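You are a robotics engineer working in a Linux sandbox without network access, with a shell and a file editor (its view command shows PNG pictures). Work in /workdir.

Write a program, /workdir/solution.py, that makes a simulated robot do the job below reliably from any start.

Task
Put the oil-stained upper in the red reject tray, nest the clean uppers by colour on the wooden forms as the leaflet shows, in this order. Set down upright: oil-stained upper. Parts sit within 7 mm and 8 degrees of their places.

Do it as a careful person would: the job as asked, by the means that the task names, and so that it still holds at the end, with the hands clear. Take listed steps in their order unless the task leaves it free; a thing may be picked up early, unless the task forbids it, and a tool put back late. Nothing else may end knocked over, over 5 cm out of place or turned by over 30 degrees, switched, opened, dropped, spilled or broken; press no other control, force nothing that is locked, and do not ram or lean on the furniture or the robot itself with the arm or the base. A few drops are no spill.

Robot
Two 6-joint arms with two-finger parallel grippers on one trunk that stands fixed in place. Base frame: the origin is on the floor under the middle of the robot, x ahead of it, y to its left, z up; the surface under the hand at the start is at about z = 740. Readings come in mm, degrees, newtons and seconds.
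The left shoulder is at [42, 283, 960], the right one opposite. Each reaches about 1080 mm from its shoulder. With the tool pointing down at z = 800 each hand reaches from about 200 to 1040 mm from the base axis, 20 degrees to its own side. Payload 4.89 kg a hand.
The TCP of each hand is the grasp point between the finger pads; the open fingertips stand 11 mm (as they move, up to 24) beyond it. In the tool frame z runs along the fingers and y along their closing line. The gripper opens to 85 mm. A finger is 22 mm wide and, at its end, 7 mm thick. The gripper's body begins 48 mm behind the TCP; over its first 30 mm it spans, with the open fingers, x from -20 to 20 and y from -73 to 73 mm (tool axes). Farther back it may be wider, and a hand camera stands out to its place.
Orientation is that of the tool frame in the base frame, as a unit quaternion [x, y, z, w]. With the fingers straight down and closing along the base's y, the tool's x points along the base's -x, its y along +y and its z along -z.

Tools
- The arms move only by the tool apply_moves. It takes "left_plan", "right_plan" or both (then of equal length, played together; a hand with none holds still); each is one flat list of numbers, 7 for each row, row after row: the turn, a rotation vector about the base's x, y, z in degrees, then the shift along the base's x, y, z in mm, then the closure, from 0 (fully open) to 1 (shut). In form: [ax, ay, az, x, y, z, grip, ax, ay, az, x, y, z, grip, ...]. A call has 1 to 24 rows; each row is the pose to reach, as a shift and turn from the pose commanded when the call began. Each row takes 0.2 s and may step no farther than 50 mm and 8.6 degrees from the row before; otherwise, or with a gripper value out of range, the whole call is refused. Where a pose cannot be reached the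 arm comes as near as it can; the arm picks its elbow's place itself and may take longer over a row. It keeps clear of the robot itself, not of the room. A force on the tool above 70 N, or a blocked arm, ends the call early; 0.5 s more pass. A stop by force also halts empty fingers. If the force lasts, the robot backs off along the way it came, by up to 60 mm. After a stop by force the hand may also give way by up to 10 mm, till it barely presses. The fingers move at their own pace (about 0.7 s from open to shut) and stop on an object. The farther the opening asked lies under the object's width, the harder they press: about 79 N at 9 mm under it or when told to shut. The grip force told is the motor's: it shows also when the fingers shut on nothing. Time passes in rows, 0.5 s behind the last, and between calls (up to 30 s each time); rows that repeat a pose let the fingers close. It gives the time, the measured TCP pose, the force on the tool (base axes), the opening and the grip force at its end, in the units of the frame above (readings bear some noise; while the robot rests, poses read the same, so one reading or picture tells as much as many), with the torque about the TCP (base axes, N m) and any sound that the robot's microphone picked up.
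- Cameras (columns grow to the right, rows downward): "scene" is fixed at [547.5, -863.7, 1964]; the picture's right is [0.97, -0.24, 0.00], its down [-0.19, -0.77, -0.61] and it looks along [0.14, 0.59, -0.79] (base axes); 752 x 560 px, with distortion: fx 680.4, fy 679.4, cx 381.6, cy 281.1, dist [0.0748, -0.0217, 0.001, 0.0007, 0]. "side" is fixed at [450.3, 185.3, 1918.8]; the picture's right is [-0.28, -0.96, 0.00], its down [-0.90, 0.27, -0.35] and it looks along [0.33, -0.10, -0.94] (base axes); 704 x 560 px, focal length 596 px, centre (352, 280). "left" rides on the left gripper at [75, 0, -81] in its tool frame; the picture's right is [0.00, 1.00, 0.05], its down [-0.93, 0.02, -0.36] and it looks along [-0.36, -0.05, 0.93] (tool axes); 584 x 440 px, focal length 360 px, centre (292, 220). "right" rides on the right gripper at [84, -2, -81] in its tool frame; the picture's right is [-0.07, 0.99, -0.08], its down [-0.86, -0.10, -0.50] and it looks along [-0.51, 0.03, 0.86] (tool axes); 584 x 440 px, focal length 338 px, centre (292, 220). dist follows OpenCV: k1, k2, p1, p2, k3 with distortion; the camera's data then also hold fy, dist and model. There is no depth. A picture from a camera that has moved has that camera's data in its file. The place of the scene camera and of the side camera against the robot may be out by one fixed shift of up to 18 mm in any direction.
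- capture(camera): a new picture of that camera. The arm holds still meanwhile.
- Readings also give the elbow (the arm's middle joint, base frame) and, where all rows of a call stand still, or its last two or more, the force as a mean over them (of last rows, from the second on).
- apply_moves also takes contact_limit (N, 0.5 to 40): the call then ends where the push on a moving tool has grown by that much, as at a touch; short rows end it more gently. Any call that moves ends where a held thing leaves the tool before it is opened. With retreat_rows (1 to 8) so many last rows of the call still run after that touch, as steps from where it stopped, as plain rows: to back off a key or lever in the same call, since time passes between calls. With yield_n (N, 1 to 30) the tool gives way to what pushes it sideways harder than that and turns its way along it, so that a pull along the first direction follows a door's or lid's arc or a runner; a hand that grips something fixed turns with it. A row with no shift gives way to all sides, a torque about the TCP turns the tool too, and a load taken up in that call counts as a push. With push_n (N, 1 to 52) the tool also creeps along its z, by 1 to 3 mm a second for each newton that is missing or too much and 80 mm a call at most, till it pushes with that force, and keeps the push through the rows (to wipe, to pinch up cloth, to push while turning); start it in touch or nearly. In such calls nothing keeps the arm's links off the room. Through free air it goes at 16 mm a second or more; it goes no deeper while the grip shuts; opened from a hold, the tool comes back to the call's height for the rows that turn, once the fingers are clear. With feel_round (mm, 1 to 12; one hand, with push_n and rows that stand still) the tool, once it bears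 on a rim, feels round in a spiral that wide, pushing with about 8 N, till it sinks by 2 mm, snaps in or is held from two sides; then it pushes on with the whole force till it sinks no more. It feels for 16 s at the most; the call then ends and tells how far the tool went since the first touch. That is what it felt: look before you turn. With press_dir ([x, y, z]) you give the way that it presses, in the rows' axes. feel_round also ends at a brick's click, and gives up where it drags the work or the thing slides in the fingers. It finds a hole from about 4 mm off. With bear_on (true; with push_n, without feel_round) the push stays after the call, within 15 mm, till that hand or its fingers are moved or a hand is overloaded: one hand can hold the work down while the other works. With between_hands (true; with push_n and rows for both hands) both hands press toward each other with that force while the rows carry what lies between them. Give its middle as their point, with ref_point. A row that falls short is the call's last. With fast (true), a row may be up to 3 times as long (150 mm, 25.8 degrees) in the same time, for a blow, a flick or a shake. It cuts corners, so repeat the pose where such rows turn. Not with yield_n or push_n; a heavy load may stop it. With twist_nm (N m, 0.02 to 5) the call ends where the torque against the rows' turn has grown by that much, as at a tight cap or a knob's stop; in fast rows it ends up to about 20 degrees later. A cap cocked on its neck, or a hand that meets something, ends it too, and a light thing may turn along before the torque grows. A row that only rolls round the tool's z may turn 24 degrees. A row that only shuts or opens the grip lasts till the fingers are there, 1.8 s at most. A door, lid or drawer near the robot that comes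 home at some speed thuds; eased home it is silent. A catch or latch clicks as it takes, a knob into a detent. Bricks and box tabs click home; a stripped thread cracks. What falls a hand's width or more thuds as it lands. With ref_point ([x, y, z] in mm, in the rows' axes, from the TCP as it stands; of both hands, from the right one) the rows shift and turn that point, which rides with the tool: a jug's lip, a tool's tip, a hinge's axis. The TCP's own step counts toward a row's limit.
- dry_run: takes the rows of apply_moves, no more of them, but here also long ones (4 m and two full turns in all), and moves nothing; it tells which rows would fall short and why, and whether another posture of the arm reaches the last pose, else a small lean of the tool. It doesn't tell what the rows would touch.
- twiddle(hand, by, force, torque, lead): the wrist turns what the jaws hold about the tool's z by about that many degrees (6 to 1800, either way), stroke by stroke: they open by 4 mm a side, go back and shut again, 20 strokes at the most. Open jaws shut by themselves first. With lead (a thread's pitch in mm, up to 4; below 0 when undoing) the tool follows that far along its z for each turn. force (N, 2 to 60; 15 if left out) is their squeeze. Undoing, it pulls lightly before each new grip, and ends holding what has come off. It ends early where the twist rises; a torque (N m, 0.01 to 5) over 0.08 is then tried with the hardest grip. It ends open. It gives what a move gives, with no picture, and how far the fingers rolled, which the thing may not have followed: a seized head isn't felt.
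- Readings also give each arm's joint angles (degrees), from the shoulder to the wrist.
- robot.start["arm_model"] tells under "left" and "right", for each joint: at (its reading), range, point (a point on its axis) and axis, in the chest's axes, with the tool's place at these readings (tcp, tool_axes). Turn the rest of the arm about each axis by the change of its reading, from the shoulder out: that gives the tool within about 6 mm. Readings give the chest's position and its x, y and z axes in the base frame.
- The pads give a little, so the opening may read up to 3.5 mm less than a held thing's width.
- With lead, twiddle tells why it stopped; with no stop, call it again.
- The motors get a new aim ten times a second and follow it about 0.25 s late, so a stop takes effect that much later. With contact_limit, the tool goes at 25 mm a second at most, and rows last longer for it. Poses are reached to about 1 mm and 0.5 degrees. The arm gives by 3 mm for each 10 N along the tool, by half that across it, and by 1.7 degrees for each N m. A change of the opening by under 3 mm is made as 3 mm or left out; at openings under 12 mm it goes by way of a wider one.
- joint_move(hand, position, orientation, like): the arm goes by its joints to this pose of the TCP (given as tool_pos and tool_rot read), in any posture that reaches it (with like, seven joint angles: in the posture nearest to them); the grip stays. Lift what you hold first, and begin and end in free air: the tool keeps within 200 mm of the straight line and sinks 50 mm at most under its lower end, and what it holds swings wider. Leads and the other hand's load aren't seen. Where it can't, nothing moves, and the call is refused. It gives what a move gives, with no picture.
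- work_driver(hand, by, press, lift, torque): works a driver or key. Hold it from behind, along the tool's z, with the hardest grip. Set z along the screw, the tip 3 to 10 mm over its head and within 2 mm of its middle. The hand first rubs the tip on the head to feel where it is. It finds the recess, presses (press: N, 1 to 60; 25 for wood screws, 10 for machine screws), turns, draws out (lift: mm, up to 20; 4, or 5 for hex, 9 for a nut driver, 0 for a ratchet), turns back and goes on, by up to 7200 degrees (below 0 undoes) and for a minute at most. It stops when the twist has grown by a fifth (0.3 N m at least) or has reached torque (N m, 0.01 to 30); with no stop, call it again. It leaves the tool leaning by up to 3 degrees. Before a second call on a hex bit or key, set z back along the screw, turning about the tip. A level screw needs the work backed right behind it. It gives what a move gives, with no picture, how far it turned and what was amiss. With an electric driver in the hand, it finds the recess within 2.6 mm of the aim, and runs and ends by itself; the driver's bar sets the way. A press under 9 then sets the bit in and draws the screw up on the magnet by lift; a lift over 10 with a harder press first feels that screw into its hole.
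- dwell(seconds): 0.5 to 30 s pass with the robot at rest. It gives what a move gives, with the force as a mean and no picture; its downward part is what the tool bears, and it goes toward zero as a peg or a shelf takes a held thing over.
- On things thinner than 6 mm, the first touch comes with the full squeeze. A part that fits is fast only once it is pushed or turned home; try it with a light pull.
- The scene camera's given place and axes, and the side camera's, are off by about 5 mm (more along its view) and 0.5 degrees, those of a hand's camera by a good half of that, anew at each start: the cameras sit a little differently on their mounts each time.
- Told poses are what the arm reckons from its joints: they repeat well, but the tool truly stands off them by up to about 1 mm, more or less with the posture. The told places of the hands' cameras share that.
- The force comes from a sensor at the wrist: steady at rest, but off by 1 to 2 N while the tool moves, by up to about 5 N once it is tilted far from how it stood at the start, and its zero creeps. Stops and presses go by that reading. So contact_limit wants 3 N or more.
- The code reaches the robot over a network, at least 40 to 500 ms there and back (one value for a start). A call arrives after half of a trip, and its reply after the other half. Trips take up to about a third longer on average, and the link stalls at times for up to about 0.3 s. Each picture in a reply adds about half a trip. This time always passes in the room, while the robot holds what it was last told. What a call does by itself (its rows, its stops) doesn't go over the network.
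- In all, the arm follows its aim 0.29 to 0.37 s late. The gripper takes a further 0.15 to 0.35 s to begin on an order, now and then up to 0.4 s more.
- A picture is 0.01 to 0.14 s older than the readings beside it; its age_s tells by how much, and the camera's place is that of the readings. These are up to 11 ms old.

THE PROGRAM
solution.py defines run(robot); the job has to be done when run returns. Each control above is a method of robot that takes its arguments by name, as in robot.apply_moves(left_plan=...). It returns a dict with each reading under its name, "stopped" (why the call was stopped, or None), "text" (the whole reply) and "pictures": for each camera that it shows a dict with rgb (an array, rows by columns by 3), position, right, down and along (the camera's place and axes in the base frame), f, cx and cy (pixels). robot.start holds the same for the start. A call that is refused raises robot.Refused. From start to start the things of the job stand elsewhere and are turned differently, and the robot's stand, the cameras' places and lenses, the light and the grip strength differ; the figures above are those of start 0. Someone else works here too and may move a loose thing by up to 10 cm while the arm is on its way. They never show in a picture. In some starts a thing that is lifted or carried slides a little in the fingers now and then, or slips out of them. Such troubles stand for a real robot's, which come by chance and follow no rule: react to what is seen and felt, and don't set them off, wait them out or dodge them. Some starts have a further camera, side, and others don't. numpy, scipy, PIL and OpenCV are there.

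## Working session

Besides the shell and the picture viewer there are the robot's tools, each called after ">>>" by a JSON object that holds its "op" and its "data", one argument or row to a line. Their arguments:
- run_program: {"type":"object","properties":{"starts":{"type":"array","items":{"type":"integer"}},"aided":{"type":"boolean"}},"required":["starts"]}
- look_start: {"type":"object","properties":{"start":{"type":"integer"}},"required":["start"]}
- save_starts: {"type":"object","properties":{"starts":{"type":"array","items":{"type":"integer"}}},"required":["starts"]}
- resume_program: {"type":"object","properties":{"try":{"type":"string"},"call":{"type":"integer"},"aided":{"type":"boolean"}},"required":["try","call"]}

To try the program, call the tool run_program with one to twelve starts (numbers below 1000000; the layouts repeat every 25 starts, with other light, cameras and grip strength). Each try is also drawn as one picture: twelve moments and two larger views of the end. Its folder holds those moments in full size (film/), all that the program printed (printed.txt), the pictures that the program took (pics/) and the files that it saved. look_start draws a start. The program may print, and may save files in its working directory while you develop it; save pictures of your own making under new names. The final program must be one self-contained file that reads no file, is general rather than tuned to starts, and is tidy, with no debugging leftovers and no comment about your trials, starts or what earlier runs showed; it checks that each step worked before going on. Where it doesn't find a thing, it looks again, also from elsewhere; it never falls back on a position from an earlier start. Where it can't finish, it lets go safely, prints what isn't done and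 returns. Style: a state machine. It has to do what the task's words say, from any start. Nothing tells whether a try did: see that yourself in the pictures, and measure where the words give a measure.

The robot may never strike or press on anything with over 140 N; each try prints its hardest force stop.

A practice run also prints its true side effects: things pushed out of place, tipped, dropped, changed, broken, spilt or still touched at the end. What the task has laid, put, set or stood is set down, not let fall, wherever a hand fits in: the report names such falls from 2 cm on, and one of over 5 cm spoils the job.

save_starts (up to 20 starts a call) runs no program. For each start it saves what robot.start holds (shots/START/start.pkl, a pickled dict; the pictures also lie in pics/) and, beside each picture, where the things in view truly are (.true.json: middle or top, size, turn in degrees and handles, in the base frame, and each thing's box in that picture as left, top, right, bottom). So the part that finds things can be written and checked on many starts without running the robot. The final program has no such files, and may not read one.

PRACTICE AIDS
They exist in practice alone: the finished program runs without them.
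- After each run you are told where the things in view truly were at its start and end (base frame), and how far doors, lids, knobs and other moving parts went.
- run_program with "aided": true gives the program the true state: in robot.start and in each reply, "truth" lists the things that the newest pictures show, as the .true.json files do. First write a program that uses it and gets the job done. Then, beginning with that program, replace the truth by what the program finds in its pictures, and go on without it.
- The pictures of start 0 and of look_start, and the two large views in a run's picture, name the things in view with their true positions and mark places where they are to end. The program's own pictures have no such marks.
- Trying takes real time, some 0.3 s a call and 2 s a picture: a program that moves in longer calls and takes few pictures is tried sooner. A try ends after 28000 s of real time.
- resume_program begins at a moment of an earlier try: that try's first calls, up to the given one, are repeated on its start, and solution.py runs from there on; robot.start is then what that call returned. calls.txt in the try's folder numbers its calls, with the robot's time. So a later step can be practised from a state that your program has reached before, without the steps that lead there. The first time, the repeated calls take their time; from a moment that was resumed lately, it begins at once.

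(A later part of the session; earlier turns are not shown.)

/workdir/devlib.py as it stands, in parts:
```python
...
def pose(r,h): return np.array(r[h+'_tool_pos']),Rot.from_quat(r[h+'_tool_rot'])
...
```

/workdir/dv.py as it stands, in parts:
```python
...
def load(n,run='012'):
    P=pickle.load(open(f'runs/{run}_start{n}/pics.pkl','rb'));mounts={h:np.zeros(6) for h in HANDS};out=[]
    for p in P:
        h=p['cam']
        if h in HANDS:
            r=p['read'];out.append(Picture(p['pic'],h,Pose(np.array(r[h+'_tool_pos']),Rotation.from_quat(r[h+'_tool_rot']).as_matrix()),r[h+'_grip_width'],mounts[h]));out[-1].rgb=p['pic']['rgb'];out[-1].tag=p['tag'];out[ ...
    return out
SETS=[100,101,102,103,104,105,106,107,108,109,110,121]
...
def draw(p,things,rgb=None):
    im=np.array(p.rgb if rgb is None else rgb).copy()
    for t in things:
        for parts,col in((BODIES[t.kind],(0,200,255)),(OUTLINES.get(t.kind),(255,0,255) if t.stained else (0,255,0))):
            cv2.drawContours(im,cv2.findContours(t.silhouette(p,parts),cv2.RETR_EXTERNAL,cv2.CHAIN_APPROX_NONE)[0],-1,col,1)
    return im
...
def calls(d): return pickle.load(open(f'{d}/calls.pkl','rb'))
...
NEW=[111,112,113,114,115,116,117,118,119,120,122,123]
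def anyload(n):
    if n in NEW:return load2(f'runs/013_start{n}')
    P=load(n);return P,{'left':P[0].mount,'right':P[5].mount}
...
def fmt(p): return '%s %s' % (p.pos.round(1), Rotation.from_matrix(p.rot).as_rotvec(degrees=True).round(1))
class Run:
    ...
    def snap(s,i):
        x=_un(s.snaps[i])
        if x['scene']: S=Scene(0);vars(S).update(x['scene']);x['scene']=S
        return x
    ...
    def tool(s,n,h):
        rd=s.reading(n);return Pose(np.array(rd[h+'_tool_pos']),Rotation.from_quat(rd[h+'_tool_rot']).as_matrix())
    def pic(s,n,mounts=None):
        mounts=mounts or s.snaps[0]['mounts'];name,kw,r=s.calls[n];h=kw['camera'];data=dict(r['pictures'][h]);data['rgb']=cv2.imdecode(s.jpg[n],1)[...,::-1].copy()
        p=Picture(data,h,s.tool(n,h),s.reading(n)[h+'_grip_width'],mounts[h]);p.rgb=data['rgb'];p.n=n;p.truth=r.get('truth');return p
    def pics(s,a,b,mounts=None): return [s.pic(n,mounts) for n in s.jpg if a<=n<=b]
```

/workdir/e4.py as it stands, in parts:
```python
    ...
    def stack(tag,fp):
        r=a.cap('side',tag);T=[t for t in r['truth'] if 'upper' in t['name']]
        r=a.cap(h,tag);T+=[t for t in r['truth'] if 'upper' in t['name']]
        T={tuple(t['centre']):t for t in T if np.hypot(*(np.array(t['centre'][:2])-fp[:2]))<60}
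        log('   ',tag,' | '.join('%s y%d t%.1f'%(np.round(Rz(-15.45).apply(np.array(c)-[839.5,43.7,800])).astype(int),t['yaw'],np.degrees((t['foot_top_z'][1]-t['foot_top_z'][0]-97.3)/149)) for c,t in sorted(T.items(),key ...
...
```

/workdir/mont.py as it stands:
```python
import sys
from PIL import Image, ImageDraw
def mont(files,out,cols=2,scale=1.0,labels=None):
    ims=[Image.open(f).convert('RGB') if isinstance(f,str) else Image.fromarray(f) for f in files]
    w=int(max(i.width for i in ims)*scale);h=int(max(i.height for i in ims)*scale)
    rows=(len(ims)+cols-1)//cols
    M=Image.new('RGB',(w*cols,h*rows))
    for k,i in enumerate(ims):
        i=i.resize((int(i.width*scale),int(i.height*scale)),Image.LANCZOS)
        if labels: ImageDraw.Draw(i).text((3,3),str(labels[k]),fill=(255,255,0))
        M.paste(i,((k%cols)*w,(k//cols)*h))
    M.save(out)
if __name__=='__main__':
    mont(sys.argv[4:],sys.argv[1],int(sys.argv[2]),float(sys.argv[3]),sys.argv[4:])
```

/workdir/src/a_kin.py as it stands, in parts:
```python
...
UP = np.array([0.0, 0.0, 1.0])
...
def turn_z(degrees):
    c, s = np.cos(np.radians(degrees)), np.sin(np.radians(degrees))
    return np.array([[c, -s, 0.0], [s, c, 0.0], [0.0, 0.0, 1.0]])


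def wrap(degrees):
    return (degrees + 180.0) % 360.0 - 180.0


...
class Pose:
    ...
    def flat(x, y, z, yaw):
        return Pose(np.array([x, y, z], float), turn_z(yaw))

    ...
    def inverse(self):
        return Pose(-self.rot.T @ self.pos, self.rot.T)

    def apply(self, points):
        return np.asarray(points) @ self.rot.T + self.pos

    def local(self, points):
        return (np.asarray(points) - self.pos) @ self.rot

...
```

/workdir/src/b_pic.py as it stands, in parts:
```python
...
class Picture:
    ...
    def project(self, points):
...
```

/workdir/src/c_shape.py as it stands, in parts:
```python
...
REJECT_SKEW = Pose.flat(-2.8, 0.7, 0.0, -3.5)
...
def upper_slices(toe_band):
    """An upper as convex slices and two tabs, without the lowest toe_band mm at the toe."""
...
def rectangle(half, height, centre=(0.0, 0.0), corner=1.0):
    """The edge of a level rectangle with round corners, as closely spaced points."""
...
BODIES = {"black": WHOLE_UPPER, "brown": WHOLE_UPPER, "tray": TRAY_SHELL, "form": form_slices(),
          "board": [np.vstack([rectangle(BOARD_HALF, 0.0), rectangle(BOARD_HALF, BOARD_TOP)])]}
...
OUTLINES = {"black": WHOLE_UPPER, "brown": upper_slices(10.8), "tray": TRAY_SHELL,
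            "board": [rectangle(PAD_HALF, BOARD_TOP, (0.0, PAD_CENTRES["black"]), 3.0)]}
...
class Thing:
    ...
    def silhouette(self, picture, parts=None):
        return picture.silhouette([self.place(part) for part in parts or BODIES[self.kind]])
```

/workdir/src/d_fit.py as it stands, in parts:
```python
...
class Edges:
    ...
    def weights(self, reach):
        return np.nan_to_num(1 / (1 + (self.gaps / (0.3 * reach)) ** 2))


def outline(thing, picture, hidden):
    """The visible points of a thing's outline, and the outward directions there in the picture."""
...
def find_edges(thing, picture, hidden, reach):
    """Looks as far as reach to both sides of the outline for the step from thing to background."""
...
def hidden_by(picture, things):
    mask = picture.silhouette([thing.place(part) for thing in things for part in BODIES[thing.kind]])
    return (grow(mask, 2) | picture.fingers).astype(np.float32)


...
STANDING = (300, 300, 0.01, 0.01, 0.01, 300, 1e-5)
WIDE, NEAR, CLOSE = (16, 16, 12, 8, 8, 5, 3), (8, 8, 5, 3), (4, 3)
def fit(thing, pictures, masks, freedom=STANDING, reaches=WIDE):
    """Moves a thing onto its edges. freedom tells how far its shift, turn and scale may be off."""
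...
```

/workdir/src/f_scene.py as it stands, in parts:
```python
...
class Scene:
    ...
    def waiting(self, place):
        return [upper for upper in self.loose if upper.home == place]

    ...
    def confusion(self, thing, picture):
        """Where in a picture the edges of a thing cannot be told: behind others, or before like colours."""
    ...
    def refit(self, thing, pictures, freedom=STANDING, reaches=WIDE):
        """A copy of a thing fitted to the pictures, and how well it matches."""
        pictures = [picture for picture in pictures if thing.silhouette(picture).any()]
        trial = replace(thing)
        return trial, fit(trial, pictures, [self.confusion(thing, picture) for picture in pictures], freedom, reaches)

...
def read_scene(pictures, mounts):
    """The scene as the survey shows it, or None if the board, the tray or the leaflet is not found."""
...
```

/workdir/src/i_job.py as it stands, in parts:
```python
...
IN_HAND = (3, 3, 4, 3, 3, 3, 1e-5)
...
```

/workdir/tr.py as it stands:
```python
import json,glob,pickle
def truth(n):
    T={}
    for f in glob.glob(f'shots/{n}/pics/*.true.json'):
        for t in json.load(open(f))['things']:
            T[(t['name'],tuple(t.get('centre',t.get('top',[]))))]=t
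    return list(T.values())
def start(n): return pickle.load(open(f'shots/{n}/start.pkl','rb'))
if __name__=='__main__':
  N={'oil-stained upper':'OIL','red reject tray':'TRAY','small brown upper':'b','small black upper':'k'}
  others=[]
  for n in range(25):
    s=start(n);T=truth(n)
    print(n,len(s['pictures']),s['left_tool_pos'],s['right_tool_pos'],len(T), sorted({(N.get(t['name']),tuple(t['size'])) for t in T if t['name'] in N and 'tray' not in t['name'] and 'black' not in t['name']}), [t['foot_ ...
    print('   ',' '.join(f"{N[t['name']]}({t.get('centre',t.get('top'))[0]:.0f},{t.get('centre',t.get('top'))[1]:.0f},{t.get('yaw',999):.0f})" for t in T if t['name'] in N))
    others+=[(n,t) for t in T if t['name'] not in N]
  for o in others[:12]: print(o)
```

View /workdir/start0/pics/000_scene.png

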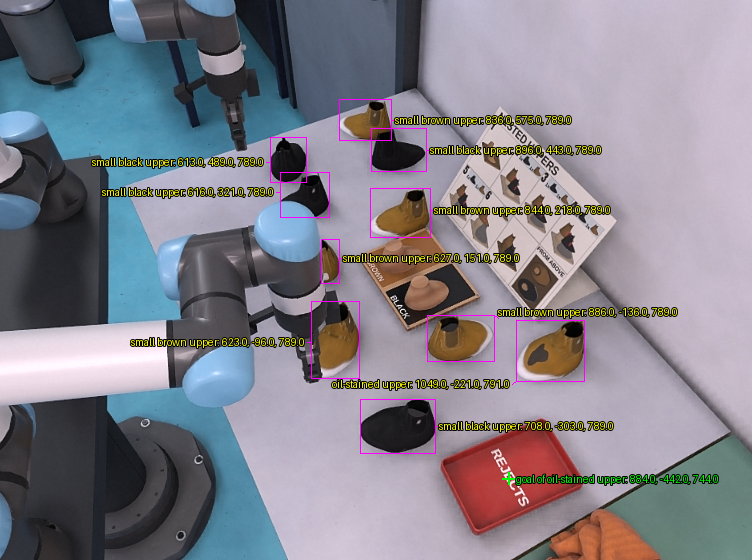

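```bash
cd /workdir && cat > v1.py <<'E'
from dv import *
import sys
rows={}
for d in sorted(sum((glob.glob(f'runs/{a}*') for a in sys.argv[1:]),[])):
    R=Run(d)
    for i in [i for i,x in enumerate(R.snaps) if x['state']=='verify']:
        x=R.snap(i);t=x['transfer'];n=x['n'];S=x['scene'];place=t['place']
        P=[R.pic(m) for m in R.jpg if m<=n][-2:] if 0 else [R.pic(m) for m in [m for m in R.jpg if m<=n][-2:]]
        u=S.placed[place][-1]
        fr=(20,20,0.01,.01,.01,20,1e-5) if place=='tray' else (20,20,20,5,5,20,1e-5)
        f,m=S.refit(u,P,fr,WIDE)
        T=[q for p in P for q in p.truth if 'upper' in q['name'] and np.hypot(*(u.pose.pos-q['centre'])[:2])<40]
        q=max(T,key=lambda q:q['centre'][2])
        fp=f.pose@REJECT_SKEW.inverse() if place=='tray' else f.pose
        e=(fp.apply(48.6*f.scale*UP)-q['centre'])@turn_z(u.pose.yaw)
        row=[*e,wrap(fp.yaw-q['yaw']),fp.tilt-q['tilt'],m.share,m.points]
        rows.setdefault((place,len(S.placed[place])),[]).append(row)
        if place=='tray':
            tr_,m2=S.refit(S.tray,P,STANDING,WIDE);print(d,np.round(row,2),'tray',fmt(S.tray.pose.inverse()@tr_.pose),m2)
for k in sorted(rows):
    a=np.array(rows[k]);print(k,'mean',a.mean(0),'sd',a.std(0),'minshare',a[:,5].min().round(2))
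E
python v1.py 021
```

```text
runs/021_start1 [  1.02   0.14   1.13   2.37   0.     0.52 225.  ] tray [ 1.6 -1.7 -0. ] [ 0.   0.  -0.1] Match(share=0.7677165354330708, points=254)
runs/021_start126 [  0.05   1.78  -0.04   2.96   0.     0.63 224.  ] tray [ 1.5 -0.9 -0. ] [ 0.   0.  -0.5] Match(share=0.8612244897959184, points=245)
runs/021_start202 [  1.46   1.06  -0.84   1.45   0.     0.58 250.  ] tray [ 0.6 -1.8 -0. ] [ 0.  -0.  -0.5] Match(share=0.6439393939393939, points=264)
runs/021_start203 [ -0.96   1.64   0.22   1.41   0.     0.46 241.  ] tray [ 2.6 -1.8 -0. ] [ 0.   0.  -0.3] Match(share=0.679324894514768, points=237)
runs/021_start25 [ -0.24   2.12   0.45   1.63   0.     0.49 205.  ] tray [ 2.4 -2.1 -0. ] [0.  0.  0.1] Match(share=0.7766990291262136, points=309)
runs/021_start50 [  0.11   1.16   1.23   2.61   0.     0.65 220.  ] tray [ 2.3 -2.2 -0. ] [0.  0.  0.2] Match(share=0.7240143369175627, points=279)
('black', 1) mean [-0.78 -0.93 -0.76 -0.08  1.55  0.76 66.33] sd [ 0.67  1.23  1.17  1.42  0.53  0.17 15.08] minshare 0.51
('black', 2) mean [-0.88 -0.35  0.65 -0.09  0.59  0.91 80.83] sd [ 0.51  0.72  0.91  0.88  0.18  0.03 13.02] minshare 0.86
('black', 3) mean [ -0.37  -0.85   0.18  -0.29   0.2    0.86 101.17] sd [ 0.6   1.24  0.97  1.17  0.44  0.03 13.56] minshare 0.82
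('black', 4) mean [ -0.6   -0.58   0.36  -0.32   0.08   0.87 123.67] sd [ 0.77  0.68  1.    1.27  0.46  0.07 12.79] minshare 0.72
('brown', 1) mean [-0.91 -1.04  0.4   0.14  0.59  0.91 75.83] sd [ 0.71  1.02  1.26  0.19  0.24  0.06 11.94] minshare 0.78
('brown', 2) mean [-0.74 -0.91  0.5   0.01  0.52  0.93 72.33] sd [0.49 1.07 1.08 0.52 0.11 0.01 4.75] minshare 0.91
('brown', 3) mean [-0.86 -0.88  0.76 -0.36 -0.04  0.88 92.17] sd [ 0.26  0.97  0.95  0.59  0.21  0.07 11.89] minshare 0.75
('brown', 4) mean [-0.83 -0.82  1.13 -0.23 -0.15  0.85 97.83] sd [ 0.67  0.81  0.8   0.35  0.28  0.11 18.88] minshare 0.64
('brown', 5) mean [ -0.8   -0.74   0.66  -0.49   0.01   0.89 105.17] sd [ 0.61  0.72  0.99  0.8   0.21  0.07 15.43] minshare 0.75
('tray', 1) mean [  0.24   1.32   0.36   2.07   0.     0.56 227.5 ] sd [ 0.8   0.64  0.7   0.6   0.    0.07 14.55] minshare 0.46
```

```bash
cd /workdir && cat > w.py <<'E'
from dv import *
ims=[]
for s in (25,203):
    R=Run(s)
    i=[i for i,x in enumerate(R.snaps) if x['state']=='verify'][0]
    x=R.snap(i);n=x['n'];S=x['scene']
    P=[R.pic(m) for m in [m for m in R.jpg if m<=n][-2:]]
    u=S.placed['tray'][-1]
    f,m=S.refit(u,P,STANDING,WIDE);t,m2=S.refit(S.tray,P,STANDING,WIDE)
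    for p in P:
        c=p.project(u.pose.pos+30*UP).astype(int);im=draw(p,[f,t]);y=max(c[1]-140,0);x0=max(c[0]-180,0)
        ims.append(cv2.resize(im[y:y+280,x0:x0+360],None,fx=2,fy=2))
cv2.imwrite('/tmp/a.png',np.vstack([np.hstack(ims[:2]),np.hstack(ims[2:])])[...,::-1])
E
python w.py
```

```text
(no output)
```

View /tmp/a.png

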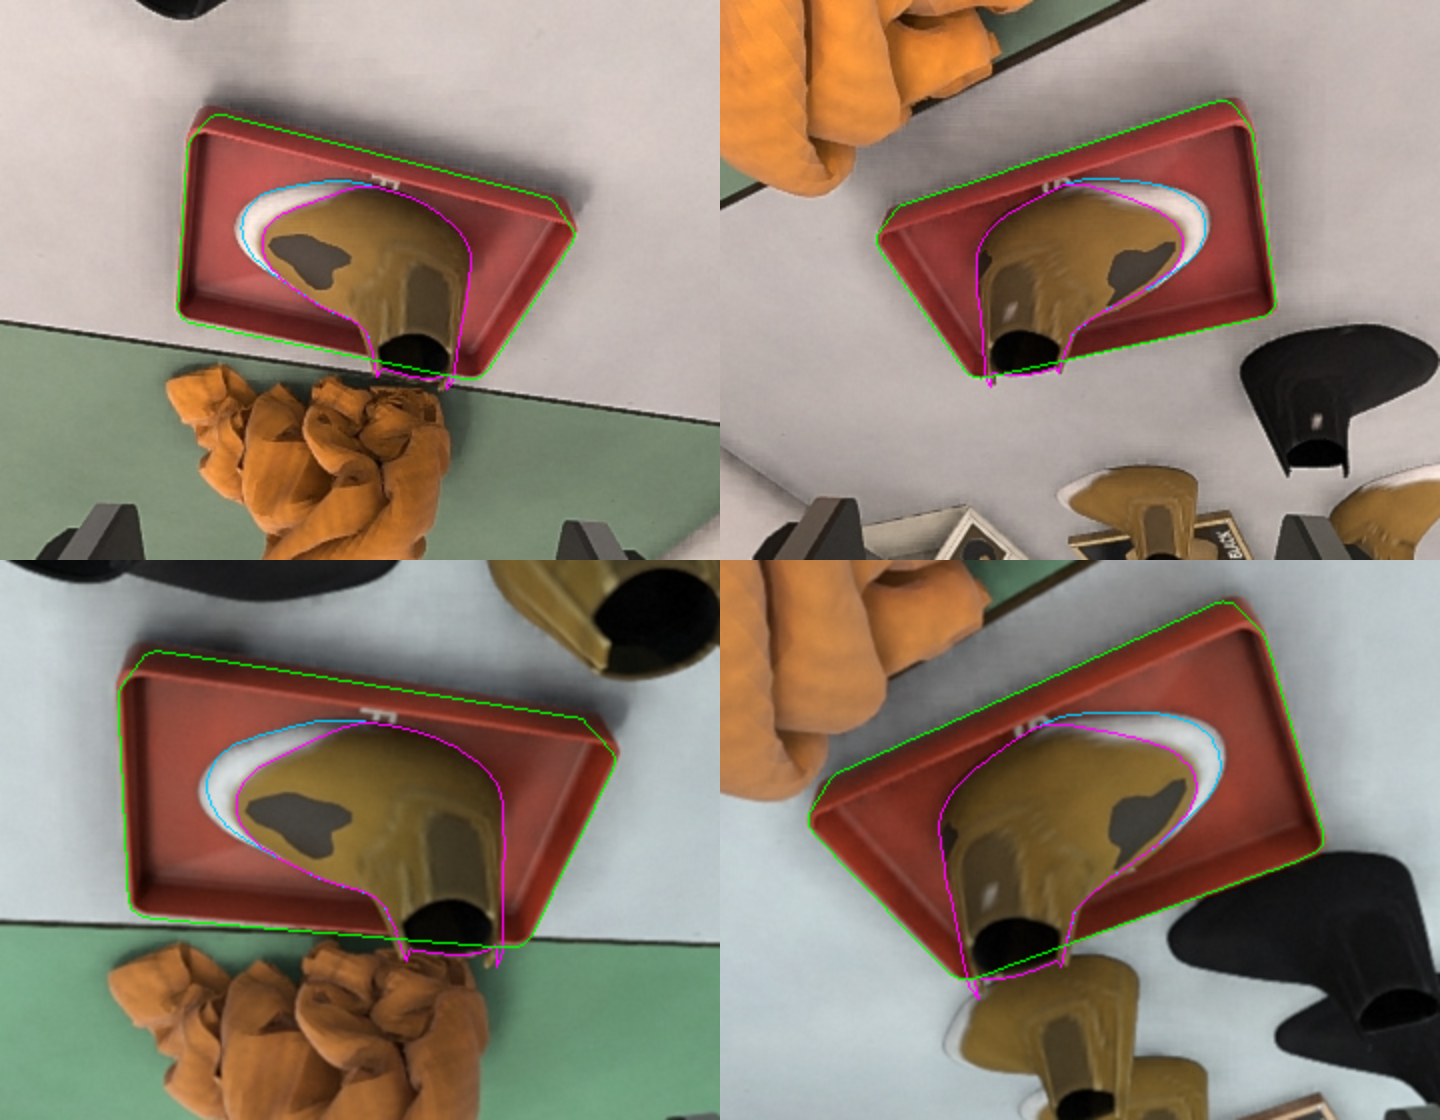

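```bash
cd /workdir && cat fitshape2.py; cat tr.py; python - <<'E'
import tr
for n in list(range(12))+[32,46,57,71,96]:
    T=tr.truth(n) if hasattr(tr,'truth') else None
    print(n,[(t['name'][:9],t['size']) for t in T if 'oil' in t['name'] or 'tray' in t['name']],[t['size'] for t in T if 'black up' in t['name']][0])
E
```

```text
import pickle,numpy as np,cv2
from scipy import ndimage as ndi
from scipy.spatial import cKDTree
from scipy.interpolate import CubicSpline
from scipy.spatial.transform import Rotation as Rot
from mont import mont
views,masks=pickle.load(open('/tmp/vm.pkl','rb'))
P=pickle.load(open('runs/004_start0/pics.pkl','rb'))
objs=[(np.array([601,-381,740.]),-90)]*12
# close views
for i,(c,y) in ((0,([708,-303,740.],170)),(1,([708,-303,740.],170)),(9,([601,-381,740.],-90))):
    v=P[i]['pic'];views.append(v);objs.append((np.array(c),y))
def cam(c,e):
    R=np.array([c['right'],c['down'],c['along']]).T
    return c['position']+R@e[:3],R@Rot.from_rotvec(e[3:]/300).as_matrix()
def proj(c,e,X):
    p,R=cam(c,e);d=(X-p)@R
    return np.array([c['cx']-.5,c['cy']-.5])+c['f']*d[...,:2]/d[...,2:]
Z=np.array([0,8,16,24,32,40,48,56,66,76,84.]);NA=20
CX=np.interp(Z,[0,20,40,56,84],[0,-9,-20,-30,-34])
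A0=np.interp(Z,[0,30,45,56,84],[74,58,42,32,22]);B0=np.interp(Z,[0,30,50,84],[46,31,24,18])
th=np.arange(NA)*2*np.pi/NA
r=1/np.hypot(np.cos(th)[None]/A0[:,None],np.sin(th)[None]/B0[:,None]);r0=r.copy()
NT=120;tt=np.arange(NT)*2*np.pi/NT
Wt=CubicSpline(np.append(th,2*np.pi),np.vstack([np.eye(NA),np.eye(NA)[:1]]),bc_type='periodic')(tt)
zz=np.linspace(0,1,43)*84;Wz=CubicSpline(Z,np.eye(len(Z)),bc_type='natural')(zz)
def build(par):
    r=par[:len(Z)*NA].reshape(len(Z),NA);x=par[len(Z)*NA:]
    R=Wz@r@Wt.T;cx=Wz@CX
    zs=zz[:,None]*(1+(x[0]+x[1]*np.cos(tt)+x[2]*np.cos(2*tt))[None]/84*(zz[:,None]/84)**4)
    V=np.stack([cx[:,None]+R*np.cos(tt),R*np.sin(tt),zs],-1)
    tabs=[]
    for (xb,xt,y,w,zt) in (x[3:8],x[8:13]):
        a,b=np.meshgrid(np.linspace(0,1,12),np.linspace(-1,1,7),indexing='ij')
        tabs.append(np.stack([xb+(xt-xb)*a,y+w*b,82+(zt-82)*a],-1).reshape(-1,3))
    return V,tabs
par=np.concatenate([r.ravel(),[0,0,0,-57,-56,0,4,96,-13,-15,0,4,96]]);NS=len(par)
e=np.zeros(6);po=np.zeros((2,4))
def world(X,i,po):
    c,y=objs[i];k=0 if y==-90 else 1
    return Rot.from_euler('z',y+po[k,3],degrees=True).apply(X)+c+[po[k,0],po[k,1],0]
def cloud(par):
    V,t=build(par);return np.vstack([V.reshape(-1,3)]+t)
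grays=[v['rgb'].astype(np.float32).mean(2) for v in views]
for it in range(14):
    V,tabs=build(par);X=cloud(par)
    dX=np.stack([(cloud(par+np.eye(NS)[k]*.1)-X)/.1 for k in range(NS)],-1)
    J=[];res=[];vis=[]
    for i,v in enumerate(views):
        u=proj(v,e,world(X,i,po));m=np.zeros((440,584),np.uint8);U=u[:V.size//3].reshape(len(zz),NT,2)
        for k in range(len(zz)-1):cv2.fillConvexPoly(m,cv2.convexHull(np.round(U[k:k+2].reshape(-1,2)*16).astype(np.int32)),1,shift=4)
        for k in range(2):cv2.fillConvexPoly(m,cv2.convexHull(np.round(u[V.size//3+84*k:][:84]*16).astype(np.int32)),1,shift=4)
        c=max(cv2.findContours(m,cv2.RETR_EXTERNAL,cv2.CHAIN_APPROX_NONE)[0],key=len)[:,0].astype(float)
        s=ndi.gaussian_filter1d(c,2.5,axis=0,mode='wrap',order=1);n=np.stack([-s[:,1],s[:,0]],1);n/=np.linalg.norm(n,axis=1)[:,None]
        c=c[::2];n=n[::2];ok=(c[:,1]>5)&(c[:,1]<434);c=c[ok];n=n[ok]
        _,idx=cKDTree(u).query(c,8);sc=((u[idx]-c[:,None])*n[:,None]).sum(-1)-0.15*np.abs(((u[idx]-c[:,None])*(n[:,::-1]*[1,-1])[:,None]).sum(-1));idx=idx[np.arange(len(c)),sc.argmax(1)]
        w=12 if it<4 else 5
        t=np.arange(-w,w+.01,.25);q=u[idx][:,None]+t[None,:,None]*n[:,None]
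        g=ndi.map_coordinates(grays[i],[q[...,1],q[...,0]],order=1,mode='nearest');d=ndi.gaussian_filter1d(g,2,axis=1,order=1)
        off=t[d.argmax(1)];ok=(d.max(1)>4)&(np.abs(off)<w-.3)&(g[:,0]<80)
        idx=idx[ok];n=n[ok];off=off[ok];Xi=X[idx]
        f=lambda X_,e_,po_:(proj(v,e_,world(X_,i,po_))*n).sum(1)
        f0=f(Xi,e,po);G=np.stack([(f(Xi+np.eye(3)[k]*.01,e,po)-f0)/.01 for k in range(3)],1)
        Js=np.einsum('nk,nks->ns',G,dX[idx]);Je=np.stack([(f(Xi,e+np.eye(6)[k]*.01,po)-f0)/.01 for k in range(6)],1)
        Jp=np.stack([(f(Xi,e,po+np.eye(8)[k].reshape(2,4)*.01)-f0)/.01 for k in range(8)],1)
        J.append(np.hstack([Js,Je,Jp]));res.append(off)
        im=v['rgb'].copy()
        for p in u[idx]:im[int(round(p[1])),int(round(p[0]))]=(255,0,0)
        cc=c.mean(0).astype(int);cc=np.clip(cc,130,[454,310]);vis.append(im[cc[1]-130:cc[1]+130,cc[0]-130:cc[0]+130])
    J=np.vstack(J);res=np.concatenate(res);w=1/np.sqrt(1+(res/(3 if it<4 else .7))**2)
    N=NS+14;x=np.concatenate([par,e,po.ravel()]);x0=np.concatenate([r0.ravel(),par[r0.size:],np.zeros(14)])
    D2z=np.diff(np.eye(len(Z)),2,axis=0);D2t=np.roll(np.eye(NA),1,0)-2*np.eye(NA)+np.roll(np.eye(NA),-1,0)
    Reg=np.vstack([np.kron(D2z,np.eye(NA))*.5,np.kron(np.eye(len(Z)),D2t)*.25,np.kron(np.diff(np.eye(len(Z)),axis=0),D2t)*.7]);Reg=np.hstack([Reg,np.zeros((len(Reg),N-r0.size))])
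    pr=np.diag(np.concatenate([np.full(r0.size,.02),np.full(13,.5),np.full(6,.5),np.full(8,20.)*np.array([1,1,1,1,.2,.2,1,.2])]))
    Reg=np.vstack([Reg,pr])
    dx=np.linalg.lstsq(np.vstack([J*w[:,None],Reg]),np.concatenate([res*w,Reg@(x0-x)]),rcond=None)[0];x+=dx
    par,e,po=x[:NS],x[NS:NS+6],x[NS+6:].reshape(2,4)
    if it%4==1:print(it,np.sqrt(np.mean(res**2)),np.median(abs(res)),e.round(2))
X=cloud(par);print(X.min(0).round(1),X.max(0).round(1),po.round(1),par[r0.size:].round(1))
V,_=build(par)
for k in range(0,43,3):print(zz[k],V[k].min(0).round(1),V[k].max(0).round(1))
pickle.dump((Z,CX,par,NA,e,V),open('shape.pkl','wb'))
mont(vis,'/tmp/a.png',5,1.2)
import json,glob,pickle
def truth(n):
    T={}
    for f in glob.glob(f'shots/{n}/pics/*.true.json'):
        for t in json.load(open(f))['things']:
            T[(t['name'],tuple(t.get('centre',t.get('top',[]))))]=t
    return list(T.values())
def start(n): return pickle.load(open(f'shots/{n}/start.pkl','rb'))
if __name__=='__main__':
  N={'oil-stained upper':'OIL','red reject tray':'TRAY','small brown upper':'b','small black upper':'k'}
  others=[]
  for n in range(25):
    s=start(n);T=truth(n)
    print(n,len(s['pictures']),s['left_tool_pos'],s['right_tool_pos'],len(T), sorted({(N.get(t['name']),tuple(t['size'])) for t in T if t['name'] in N and 'tray' not in t['name'] and 'black' not in t['name']}), [t['foot_top_z'] for t in T if 'oil' in t['name']])
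    print('   ',' '.join(f"{N[t['name']]}({t.get('centre',t.get('top'))[0]:.0f},{t.get('centre',t.get('top'))[1]:.0f},{t.get('yaw',999):.0f})" for t in T if t['name'] in N))
    others+=[(n,t) for t in T if t['name'] not in N]
  for o in others[:12]: print(o)
0 [('oil-stain', [154.0, 96.0, 101.0]), ('red rejec', [131.0, 212.0])] [149.0, 94.0, 97.0]
1 [('oil-stain', [154.0, 96.0, 101.0]), ('red rejec', [131.0, 211.0])] [160.0, 101.0, 104.0]
2 [('oil-stain', [158.0, 98.0, 103.0]), ('red rejec', [134.0, 217.0]), ('red rejec', [143.0, 227.0, 30.0])] [157.0, 99.0, 102.0]
3 [('oil-stain', [157.0, 98.0, 103.0]), ('red rejec', [134.0, 216.0])] [160.0, 101.0, 105.0]
4 [('oil-stain', [159.0, 99.0, 104.0]), ('red rejec', [135.0, 219.0]), ('red rejec', [144.0, 228.0, 30.0])] [150.0, 95.0, 98.0]
5 [('oil-stain', [155.0, 97.0, 102.0]), ('red rejec', [132.0, 213.0]), ('red rejec', [141.0, 223.0, 29.0])] [152.0, 96.0, 99.0]
6 [('oil-stain', [153.0, 95.0, 100.0]), ('red rejec', [130.0, 210.0])] [156.0, 99.0, 102.0]
7 [('oil-stain', [155.0, 97.0, 102.0]), ('red rejec', [132.0, 213.0])] [155.0, 98.0, 101.0]
8 [('oil-stain', [150.0, 93.0, 98.0]), ('red rejec', [127.0, 206.0])] [148.0, 93.0, 97.0]
9 [('oil-stain', [154.0, 96.0, 101.0]), ('red rejec', [131.0, 212.0]), ('red rejec', [140.0, 222.0, 29.0])] [152.0, 96.0, 100.0]
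10 [('oil-stain', [155.0, 97.0, 102.0]), ('red rejec', [132.0, 214.0])] [158.0, 99.0, 103.0]
11 [('oil-stain', [152.0, 95.0, 100.0]), ('red rejec', [130.0, 210.0]), ('red rejec', [138.0, 219.0, 29.0])] [159.0, 100.0, 104.0]
32 [('oil-stain', [155.0, 97.0, 102.0]), ('red rejec', [132.0, 213.0])] [155.0, 98.0, 101.0]
46 [('oil-stain', [159.0, 99.0, 104.0]), ('red rejec', [135.0, 218.0]), ('red rejec', [144.0, 228.0, 30.0])] [155.0, 98.0, 101.0]
57 [('oil-stain', [155.0, 97.0, 102.0]), ('red rejec', [132.0, 213.0]), ('red rejec', [141.0, 223.0, 29.0])] [155.0, 98.0, 101.0]
71 [('oil-stain', [159.0, 99.0, 104.0]), ('red rejec', [135.0, 218.0]), ('red rejec', [144.0, 228.0, 30.0])] [155.0, 98.0, 101.0]
96 [('oil-stain', [159.0, 99.0, 104.0]), ('red rejec', [135.0, 218.0]), ('red rejec', [144.0, 228.0, 30.0])] [155.0, 98.0, 101.0]
```

```bash
cd /workdir && cat > mkrej.py <<'E'
from dv import *
D=[]
for n in SETS+NEW:
    P,M=anyload(n);S=read_scene(P,M)
    T=tr.truth(n%25);q=[t for t in T if 'oil' in t['name']];y=[t for t in T if 'tray' in t['name'] and 'top' in t]
    if not q or not y or S is None: print('skip',n);continue
    D.append((n,P,S,q[0],y[0]));print(n,len(P),flush=True)
for d in sorted(glob.glob('runs/021*')):
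    R=Run(d);x=R.snap(0);S=x['scene'];n=int(d.split('start')[1])
    c=[s['n'] for s in R.snaps if s['state'] in('carry','search')][0]
    T=tr.truth(n%25);q=[t for t in T if 'oil' in t['name']][0];y=[t for t in T if 'tray' in t['name'] and 'top' in t][0]
    P=[p for p in R.pics(0,c-1) if all(np.abs(np.array(t['centre'][:2])-q['centre'][:2]).max()<2.5 for t in p.truth if 'oil' in t['name'])]
    D.append((n,P,S,q,y));print(n,len(P),[p.n for p in P][14:],[t for t in R.calls[0][2]['truth'] if 'oil' in t['name']][0]['centre'],q['centre'])
for n,P,S,q,y in D:
    for p in P: p.colour=p.colour.astype(np.float16)
pickle.dump(D,open('/tmp/rej.pkl','wb'))
E
time python mkrej.py; ls -la /tmp/rej.pkl; free -g
```

```text
100 10
101 10
102 10
103 10
104 10
105 10
106 10
107 10
108 10
109 10
110 10
121 10
               total        used        free      shared  buff/cache   available
Mem:               3           0           3           0           0           3
Swap:              0           0           0Traceback (most recent call last):
  File "/workdir/mkrej.py", line 4, in <module>
    P,M=anyload(n);S=read_scene(P,M)
        ~~~~~~~^^^
  File "/workdir/dv.py", line 48, in anyload
    if n in NEW:return load2(f'runs/013_start{n}')
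                       ~~~~~^^^^^^^^^^^^^^^^^^^^^^
  File "/workdir/dv.py", line 43, in load2
    h=kw['camera'];data=dict(r['pictures'][h]);data['rgb']=np.array(Image.open(F[len(out)]).convert('RGB'))
                                                                               ~^^^^^^^^^^
IndexError: list index out of range

real	2m57.924s
user	2m47.403s
sys	0m7.518s
ls: cannot access '/tmp/rej.pkl': No such file or directory
```

```bash
cd /workdir && sed -i 's/for n in SETS+NEW:/for n in SETS:/; s/    D.append((n,P,S,q,y\[0\]))/    P=[p for p in P if S.tray.silhouette(p).any() or S.waiting("tray")[0].silhouette(p).any()];D.append((n,P,S,q,y[0]))/; s/    D.append((n,P,S,q,y));/    P=[p for p in P if S.tray.silhouette(p).any() or S.waiting("tray")[0].silhouette(p).any()];D.append((n,P,S,q,y));/; s/\[14:\]//' mkrej.py && time python mkrej.py; ls -la /tmp/rej.pkl
```

```text
100 10
101 10
102 10
103 10
104 10
105 10
106 10
107 10
108 10
109 10
110 10
121 10
1 11 [13, 15, 18, 20, 22, 24, 26, 28, 30, 33, 35] [1032.0, -338.0, 788.0] [1032.0, -338.0, 788.0]
126 11 [13, 15, 18, 20, 22, 24, 26, 28, 30, 33, 35] [1032.0, -338.0, 788.0] [1032.0, -338.0, 788.0]
202 7 [15, 18, 20, 22, 24, 26, 30] [642.0, -424.0, 787.0] [642.0, -424.0, 787.0]
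203 13 [9, 11, 13, 15, 18, 20, 22, 24, 26, 28, 30, 33, 35] [520.0, 67.0, 800.0] [520.0, 67.0, 800.0]
25 11 [13, 15, 18, 20, 22, 24, 26, 28, 30, 32, 34] [1049.0, -221.0, 791.0] [1049.0, -221.0, 791.0]
50 11 [13, 15, 18, 20, 22, 24, 26, 28, 30, 32, 34] [1049.0, -221.0, 791.0] [1049.0, -221.0, 791.0]
-rw-r--r-- 1 agent agent 481115982 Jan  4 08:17 /tmp/rej.pkl
real	2m25.936s
user	2m25.393s
sys	0m5.904s
```

```bash
cd /workdir && cat > fitrej.py <<'E'
from dv import *
import dv,sys
D=pickle.load(open('/tmp/rej.pkl','rb'))
deg=int(sys.argv[1]);flip=float(sys.argv[2])
def phi(X):
    x,y,z=(X/60).T;F=[1+0*x,x,y,z]
    if deg>1:F+=[x*x,x*y,x*z,y*y,y*z,z*z]
    return np.stack(F,-1)
K=phi(np.zeros((1,3))).shape[1];W=np.zeros((K,3));band=10.8
zok=np.array([0,0,0,1,0,0,1,0,1,1][:K])
off=np.zeros((len(D),4))
def shape(b,W): return [p*(1,flip,1)+phi(p*(1,flip,1))@W for p in upper_slices(b)]
masks={}
for it,reach in enumerate((10,8,6,4,4,3,3)):
    dv.OUTLINES['brown']=shape(band,W);X=np.vstack(dv.OUTLINES['brown']);dB=np.vstack(shape(band+1,W))-X;tree=cKDTree(X)
    N=3*K+1+4*len(D);A=np.zeros((N,N));b=np.zeros(N);G=[]
    for i,(n,P,S,q,y) in enumerate(D):
        u=Thing('brown',Pose.flat(*(np.array([*q['centre'][:2],S.table])+off[i,:3]),q['yaw']+off[i,3]),y['size'][1]/212*154/149)
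        for j,p in enumerate(P):
            if (i,j) not in masks: masks[i,j]=S.confusion(S.waiting('tray')[0],p).astype(bool)
            e=find_edges(u,p,masks[i,j],reach)
            if not e: continue
            pts=outline(u,p,masks[i,j])[0];L=u.pose.local(pts)/u.scale;sl=e.by_thing[:,:3]@u.pose.rot*u.scale
            J=np.zeros((len(L),N));J[:,:3*K]=(phi(L)[:,:,None]*sl[:,None]).reshape(len(L),-1);J[:,3*K]=(dB[tree.query(L)[1]]*sl).sum(1);J[:,3*K+1+4*i:][:,:4]=e.by_thing[:,[0,1,2,5]]
            w=e.weights(reach)*.1;A+=(J.T*w)@J;b+=(J.T*w)@np.nan_to_num(e.gaps);G.append(e.gaps)
    pr=np.full((K,3),1/8**2);pr[zok==0,2]=1e6;pr=np.concatenate([pr.ravel(),[.01],np.tile([1/.8**2]*3+[1/.4**2],len(D))]);x=np.concatenate([W.ravel(),[band-10.8],off.ravel()])
    x+=np.linalg.solve(A+np.diag(pr),b-pr*x);W=x[:3*K].reshape(K,3);band=10.8+x[3*K];off=x[3*K+1:].reshape(-1,4)
    g=np.abs(np.concatenate(G));print(it,np.nanmedian(g).round(2),np.mean(g<1).round(3),np.mean(g<2).round(3),flush=True)
print(W,band,off.mean(0),off.std(0))
pickle.dump((W,band,deg,flip),open(f'/tmp/W{deg}{flip}.pkl','wb'))
E
(python fitrej.py 1 1 > /tmp/o1; python fitrej.py 2 1 >/tmp/o3) & python fitrej.py 1 -1 > /tmp/o2; wait; cat /tmp/o1 /tmp/o2 /tmp/o3
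```

```text
0 1.54 0.341 0.624
1 0.69 0.666 0.928
2 0.63 0.698 0.94
3 0.5 0.71 0.938
4 0.5 0.713 0.933
5 0.5 0.717 0.929
6 0.5 0.721 0.926
[[-3.41  0.7   0.  ]
 [-0.42 -0.27 -0.  ]
 [-4.47  0.63 -0.  ]
 [ 1.18  1.42  0.37]] 10.986739993741194 [ 0.22 -0.22  0.2   0.  ] [0.36 0.58 0.24 0.09]
0 1.29 0.37 0.725
1 0.57 0.737 0.942
2 0.53 0.749 0.947
3 0.5 0.756 0.944
4 0.5 0.75 0.94
5 0.5 0.754 0.941
6 0.5 0.752 0.937
[[-3.19  0.5   0.  ]
 [-0.12 -0.48 -0.  ]
 [ 1.99  0.41 -0.  ]
 [ 1.14 -0.16  0.3 ]] 10.950137960282797 [ 0.21 -0.16  0.21 -0.  ] [0.39 0.59 0.27 0.06]
0 1.54 0.341 0.624
1 0.5 0.816 0.97
2 0.5 0.803 0.972
3 0.46 0.827 0.972
4 0.44 0.847 0.975
5 0.44 0.855 0.976
6 0.44 0.857 0.975
[[ -8.84  -2.38   0.  ]
 [  0.11  -2.61  -0.  ]
 [  0.38   0.44  -0.  ]
 [  6.     4.93   1.55]
 [  6.11   8.86  -0.  ]
 [-13.6    2.55  -0.  ]
 [  4.51   6.77  -2.1 ]
 [  0.08   4.1    0.  ]
 [ -2.73   1.84  -1.09]
 [  0.21  -0.7   -2.04]] 11.997331347154246 [ 0.19 -0.21  0.12 -0.  ] [0.45 0.62 0.28 0.07]
```

```bash
cd /workdir && sed -e 's/^D=pickle.load.*/D0=pickle.load(open("\/tmp\/rej.pkl","rb"));KIND=sys.argv[3];D=[]\nfor n,P,S,q,y in D0:\n    for t in tr.truth(n%25):\n        if t["name"]==f"small {KIND} upper" and t["centre"][1]<100: D.append((n,P,S,t,min(S.loose,key=lambda u:np.hypot(*(u.pose.pos-t["centre"])[:2]))))/' -e "s/u=Thing('brown'\(.*\),y\['size'\]\[1\].*/u=Thing(KIND\1,q['size'][0]\/149)/" -e "s/S.waiting('tray')\[0\]/y/" -e "s/OUTLINES\['brown'\]/OUTLINES[KIND]/g" -e 's/W{deg}/W{KIND}{deg}/' fitrej.py > fitcl.py && (python fitcl.py 1 1 brown > /tmp/o1; python fitcl.py 2 1 brown >/tmp/o3) & (cd /workdir; python fitrej.py 2 -1 > /tmp/o2; sed 's/10\.8/0.0/g' fitcl.py > fitbl.py; python fitbl.py 1 1 black >/tmp/o4); wait; cat /tmp/o2 /tmp/o1 /tmp/o3 /tmp/o4
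```

```text
0 1.29 0.37 0.725
1 0.39 0.864 0.971
2 0.39 0.884 0.973
3 0.37 0.895 0.978
4 0.37 0.89 0.976
5 0.38 0.895 0.977
6 0.38 0.892 0.978
[[-7.67 -2.38  0.  ]
 [ 1.12 -0.54 -0.  ]
 [ 2.21  0.47  0.  ]
 [ 5.25  2.06  1.3 ]
 [ 5.01  4.43 -0.  ]
 [-4.37  3.56  0.  ]
 [ 3.12  3.2  -2.76]
 [-3.61  4.89  0.  ]
 [-2.54  2.34  0.38]
 [ 0.15  0.14 -2.14]] 12.187340798985103 [ 0.15 -0.22  0.09 -0.  ] [0.45 0.63 0.26 0.08]
0 0.56 0.738 0.937
1 0.28 0.903 0.97
2 0.28 0.904 0.97
3 0.28 0.904 0.971
4 0.27 0.903 0.969
5 0.27 0.906 0.971
6 0.26 0.902 0.969
[[-0.78 -0.46  0.  ]
 [-0.4   0.25  0.  ]
 [-0.67  0.3  -0.  ]
 [ 0.24  0.13 -0.26]] 10.918919226504128 [ 0.17 -0.27  0.23  0.  ] [0.36 0.6  0.2  0.06]
0 0.56 0.738 0.937
1 0.27 0.916 0.974
2 0.27 0.918 0.976
3 0.28 0.92 0.977
4 0.27 0.919 0.976
5 0.27 0.92 0.977
6 0.27 0.918 0.977
[[-3.44 -0.05  0.  ]
 [-0.38 -0.89 -0.  ]
 [ 1.93  0.38 -0.  ]
 [ 2.95 -0.86  3.94]
 [ 2.04  1.02  0.  ]
 [-2.82  3.43 -0.  ]
 [ 0.83  0.9  -1.77]
 [-2.85 -0.93  0.  ]
 [-1.71  1.41 -0.47]
 [-0.54  0.41 -3.62]] 10.815530810005106 [ 0.16 -0.26  0.12 -0.  ] [0.36 0.59 0.19 0.06]
0 0.53 0.785 0.967
1 0.22 0.958 0.976
2 0.22 0.959 0.976
3 0.21 0.962 0.978
4 0.21 0.959 0.978
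5 0.21 0.961 0.979
6 0.21 0.961 0.979
[[ 0.41 -0.41  0.  ]
 [ 0.4   0.25 -0.  ]
 [-0.72  0.18 -0.  ]
 [-0.2   0.14 -0.07]] 0.6160472037545649 [ 0.08 -0.31  0.16  0.  ] [0.54 0.59 0.19 0.09]
```

```bash
cd /workdir && cat > w.py <<'E'
from dv import *
import dv
def phi(X,deg):
    x,y,z=(X/60).T;F=[1+0*x,x,y,z]
    if deg>1:F+=[x*x,x*y,x*z,y*y,y*z,z*z]
    return np.stack(F,-1)
for f in ('/tmp/W1-1.0.pkl','/tmp/W2-1.0.pkl'):
    W,band,deg,flip=pickle.load(open(f,'rb'));print(f)
    shape=lambda b:[p*(1,flip,1)+phi(p*(1,flip,1),deg)@W for p in upper_slices(b)]
    dv.OUTLINES['brown']=shape(band);dv.BODIES['brown']=shape(0)
    for d in sorted(glob.glob('runs/021*')):
        R=Run(d)
        for i,s in enumerate(R.snaps):
            x=R.snap(i);t=x['transfer'];n=x['n'];S=x['scene']
            if not t or t['place']!='tray' or s['state'] not in('carry','verify'):continue
            def err(pose,P,sc):
                q=[q for p in P for q in p.truth if 'oil' in q['name']][0]
                return np.round([*((pose.apply(48.6*sc*UP)-q['centre'])@turn_z(pose.yaw)),wrap(pose.yaw-q['yaw']),pose.tilt-q['tilt']],1)
            if s['state']=='verify':
                P=[R.pic(m) for m in [m for m in R.jpg if m<=n][-2:]];u=S.placed['tray'][-1];u.scale=[q for p in P for q in p.truth if 'oil' in q['name']][0]['size'][0]/149
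                g,m=S.refit(u,P);print(d,'verify',err(g.pose,P,g.scale),round(m.share,2))
            else:
                P=[R.pic(m) for m in [m for m in R.jpg if m<=n][-3:]];u=S.waiting('tray')[0];u.scale=[q for p in P for q in p.truth if 'oil' in q['name']][0]['size'][0]/149
                for p in P[:2]:
                    g,m=S.refit(u,[p]);print(d,'sight ',err(g.pose,[p],g.scale),round(m.share,2))
                p=P[2];held=replace(x['load'],pose=p.tool@x['load'].pose@REJECT_SKEW.inverse(),scale=u.scale);m=fit(held,[p],[hidden_by(p,[])],IN_HAND);print(d,'held  ',err(held.pose,[p],g.scale),round(m.share,2))
E
python w.py
```

```text
/tmp/W1-1.0.pkl
runs/021_start1 sight  [-0.7 -0.1  1.3  0.3  0. ] 0.97
runs/021_start1 sight  [-1.5 -0.   1.3  0.3  0. ] 0.99
runs/021_start1 held   [1.3 0.6 3.6 0.6 2.9] 0.81
runs/021_start1 verify [ 0.9 -0.3  1.3  0.6  0. ] 0.54
runs/021_start126 sight  [ 0.2 -0.6 -0.1  0.6  0. ] 0.96
runs/021_start126 sight  [-0.1 -0.7 -0.1  0.6  0. ] 0.97
runs/021_start126 held   [ 1.9 -0.2  2.5 -0.1  2.4] 0.79
runs/021_start126 verify [ 0.3  1.3 -0.1  1.4  0. ] 0.61
runs/021_start202 sight  [ 1.1  0.4 -0.4 -0.   0. ] 0.83
runs/021_start202 sight  [ 1.5  0.8 -0.4  0.8  0. ] 0.88
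runs/021_start202 held   [0.5 1.2 1.1 0.1 1.2] 0.91
runs/021_start202 verify [ 1.5  0.7 -0.4  1.2  0. ] 0.61
runs/021_start203 sight  [-0.5 -0.4  0.1 -0.4  0. ] 0.92
runs/021_start203 sight  [ 0.6 -0.4  0.1  0.2  0. ] 0.98
runs/021_start203 held   [ 1.6  1.2  5.2 -1.4  2.7] 0.78
runs/021_start203 verify [-0.9  1.2  0.1 -0.3  0. ] 0.54
runs/021_start25 sight  [-0.5  0.2 -0.3 -1.4  0. ] 0.97
runs/021_start25 sight  [-1.4  1.5 -0.3  1.3  0. ] 0.98
runs/021_start25 held   [-4.6  1.1  3.5  0.   3.3] 0.94
runs/021_start25 verify [ 0.1  1.8  0.7 -0.2  0. ] 0.61
runs/021_start50 sight  [-2.  -1.1  0.3 -0.6  0. ] 0.96
runs/021_start50 sight  [-1.3 -0.8  0.3  1.   0. ] 0.98
runs/021_start50 held   [-9.4  0.9  6.   1.3  2. ] 0.84
runs/021_start50 verify [0.2 0.1 1.3 0.9 0. ] 0.73
/tmp/W2-1.0.pkl
runs/021_start1 sight  [-0.7  0.   1.3  0.4  0. ] 0.99
runs/021_start1 sight  [-1.1  0.1  1.3  0.4  0. ] 0.99
runs/021_start1 held   [ 1.6  0.2  3.7 -0.3  3.5] 0.82
runs/021_start1 verify [ 0.5 -0.6  1.3  0.3  0. ] 0.58
runs/021_start126 sight  [ 0.3 -0.5 -0.1  0.6  0. ] 0.99
runs/021_start126 sight  [ 0.  -0.6 -0.1  0.7  0. ] 0.99
runs/021_start126 held   [ 2.3 -0.6  2.6 -0.6  3.2] 0.81
runs/021_start126 verify [-0.   1.  -0.1  1.3  0. ] 0.65
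runs/021_start202 sight  [ 0.8  0.6 -0.4 -0.4  0. ] 0.87
runs/021_start202 sight  [ 0.9  1.4 -0.4  1.2  0. ] 0.89
runs/021_start202 held   [0.4 1.4 1.  0.  1.3] 0.92
runs/021_start202 verify [ 1.3  0.2 -0.4  0.6  0. ] 0.63
runs/021_start203 sight  [ 0.  -0.3  0.1 -0.3  0. ] 0.98
runs/021_start203 sight  [ 0.4 -0.3  0.1 -0.1  0. ] 0.99
runs/021_start203 held   [ 1.   2.9 14.7 -3.   5. ] 0.69
runs/021_start203 verify [-0.5  1.2  0.1 -0.3  0. ] 0.55
runs/021_start25 sight  [ 1.5  0.6 -0.3 -0.8  0. ] 0.96
runs/021_start25 sight  [ 1.4  1.4 -0.3  0.7  0. ] 0.97
runs/021_start25 held   [-2.5  1.4  3.5 -0.2  3. ] 0.96
runs/021_start25 verify [-0.1  1.4  0.7 -0.4  0. ] 0.64
runs/021_start50 sight  [-0.8 -0.7  0.3 -0.2  0. ] 0.97
runs/021_start50 sight  [ 1.1 -0.6  0.3  0.5  0. ] 0.95
runs/021_start50 held   [-8.2  1.1  5.6  1.   2. ] 0.9
runs/021_start50 verify [0.2 0.5 1.3 1.2 0. ] 0.78
```

```bash
cd /workdir && cat > w.py <<'E'
from dv import *
import dv
D=[]
for d in sorted(glob.glob('runs/021*')):
    R=Run(d);i=[i for i,x in enumerate(R.snaps) if x['state']=='verify'][0];x=R.snap(i);S=x['scene'];n=x['n'];S0=R.snap(0)['scene']
    P=[p for p in R.pics(0,30) if S.tray.silhouette(p).any()];M=[S0.confusion(S0.tray,p) for p in P]
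    V=[R.pic(m) for m in [m for m in R.jpg if m<=n][-2:]];MV=[S.confusion(S.tray,p) for p in V]
    q=[t for t in V[0].truth if 'tray' in t['name'] and 'top' in t][0]
    D.append((S,P,M,V,MV,q))
for half,inset,h,c in (((113.5,71.5),4,30,12),((113.5,71.5),0,30,12),((113.5,71.5),0,30,7),((113.5,71.5),0,30,4),((113.5,71.5),1,30,7),((113.5,71.5),0,29,7),((113.5,71.5),-1,30,7)):
    half=np.array(half);dv.OUTLINES['tray']=[np.vstack([rectangle(half-inset,0,corner=c),rectangle(half,h,corner=c)])];rows=[]
    for S,P,M,V,MV,q in D:
        t=replace(S.tray);m=fit(t,P,M,STANDING[:6]+(.05,));v=replace(t);m2=fit(v,V,MV)
        g=np.abs(np.concatenate([e.gaps for e in [find_edges(t,p,k,3) for p,k in zip(P+V,M+MV)] if e]))
        rows.append([*(t.pose.pos-q['top'])[:2],*(v.pose.pos-q['top'])[:2],t.scale/q['size'][1]*217,m.share,m2.share,np.mean(g<1)])
    print(half,inset,h,c,np.mean(rows,0).round(3).tolist(),np.std(rows,0)[:4])
E
python w.py
```

```text
[113.5  71.5] 4 30 12 [-1.546, -0.389, 0.374, -1.7, 0.994, 0.917, 0.739, 0.625] [1.2  0.87 0.41 1.34]
[113.5  71.5] 0 30 12 [0.314, -0.905, -0.337, -0.418, 0.983, 0.946, 0.897, 0.815] [0.79 0.71 0.74 0.65]
[113.5  71.5] 0 30 7 [0.306, -0.914, -0.224, -0.416, 0.981, 0.953, 0.94, 0.84] [0.79 0.7  0.72 0.6 ]
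[113.5  71.5] 0 30 4 [0.282, -0.955, -0.319, -0.426, 0.98, 0.952, 0.931, 0.822] [0.78 0.71 0.71 0.63]
[113.5  71.5] 1 30 7 [-0.189, -0.881, -0.163, -0.649, 0.984, 0.953, 0.949, 0.889] [0.82 0.75 0.68 0.67]
[113.5  71.5] 0 29 7 [0.631, -0.933, -0.075, -0.33, 0.983, 0.952, 0.929, 0.819] [0.79 0.68 0.71 0.57]
[113.5  71.5] -1 30 7 [0.788, -0.912, -0.378, -0.123, 0.978, 0.951, 0.883, 0.74] [0.79 0.68 0.85 0.56]
```

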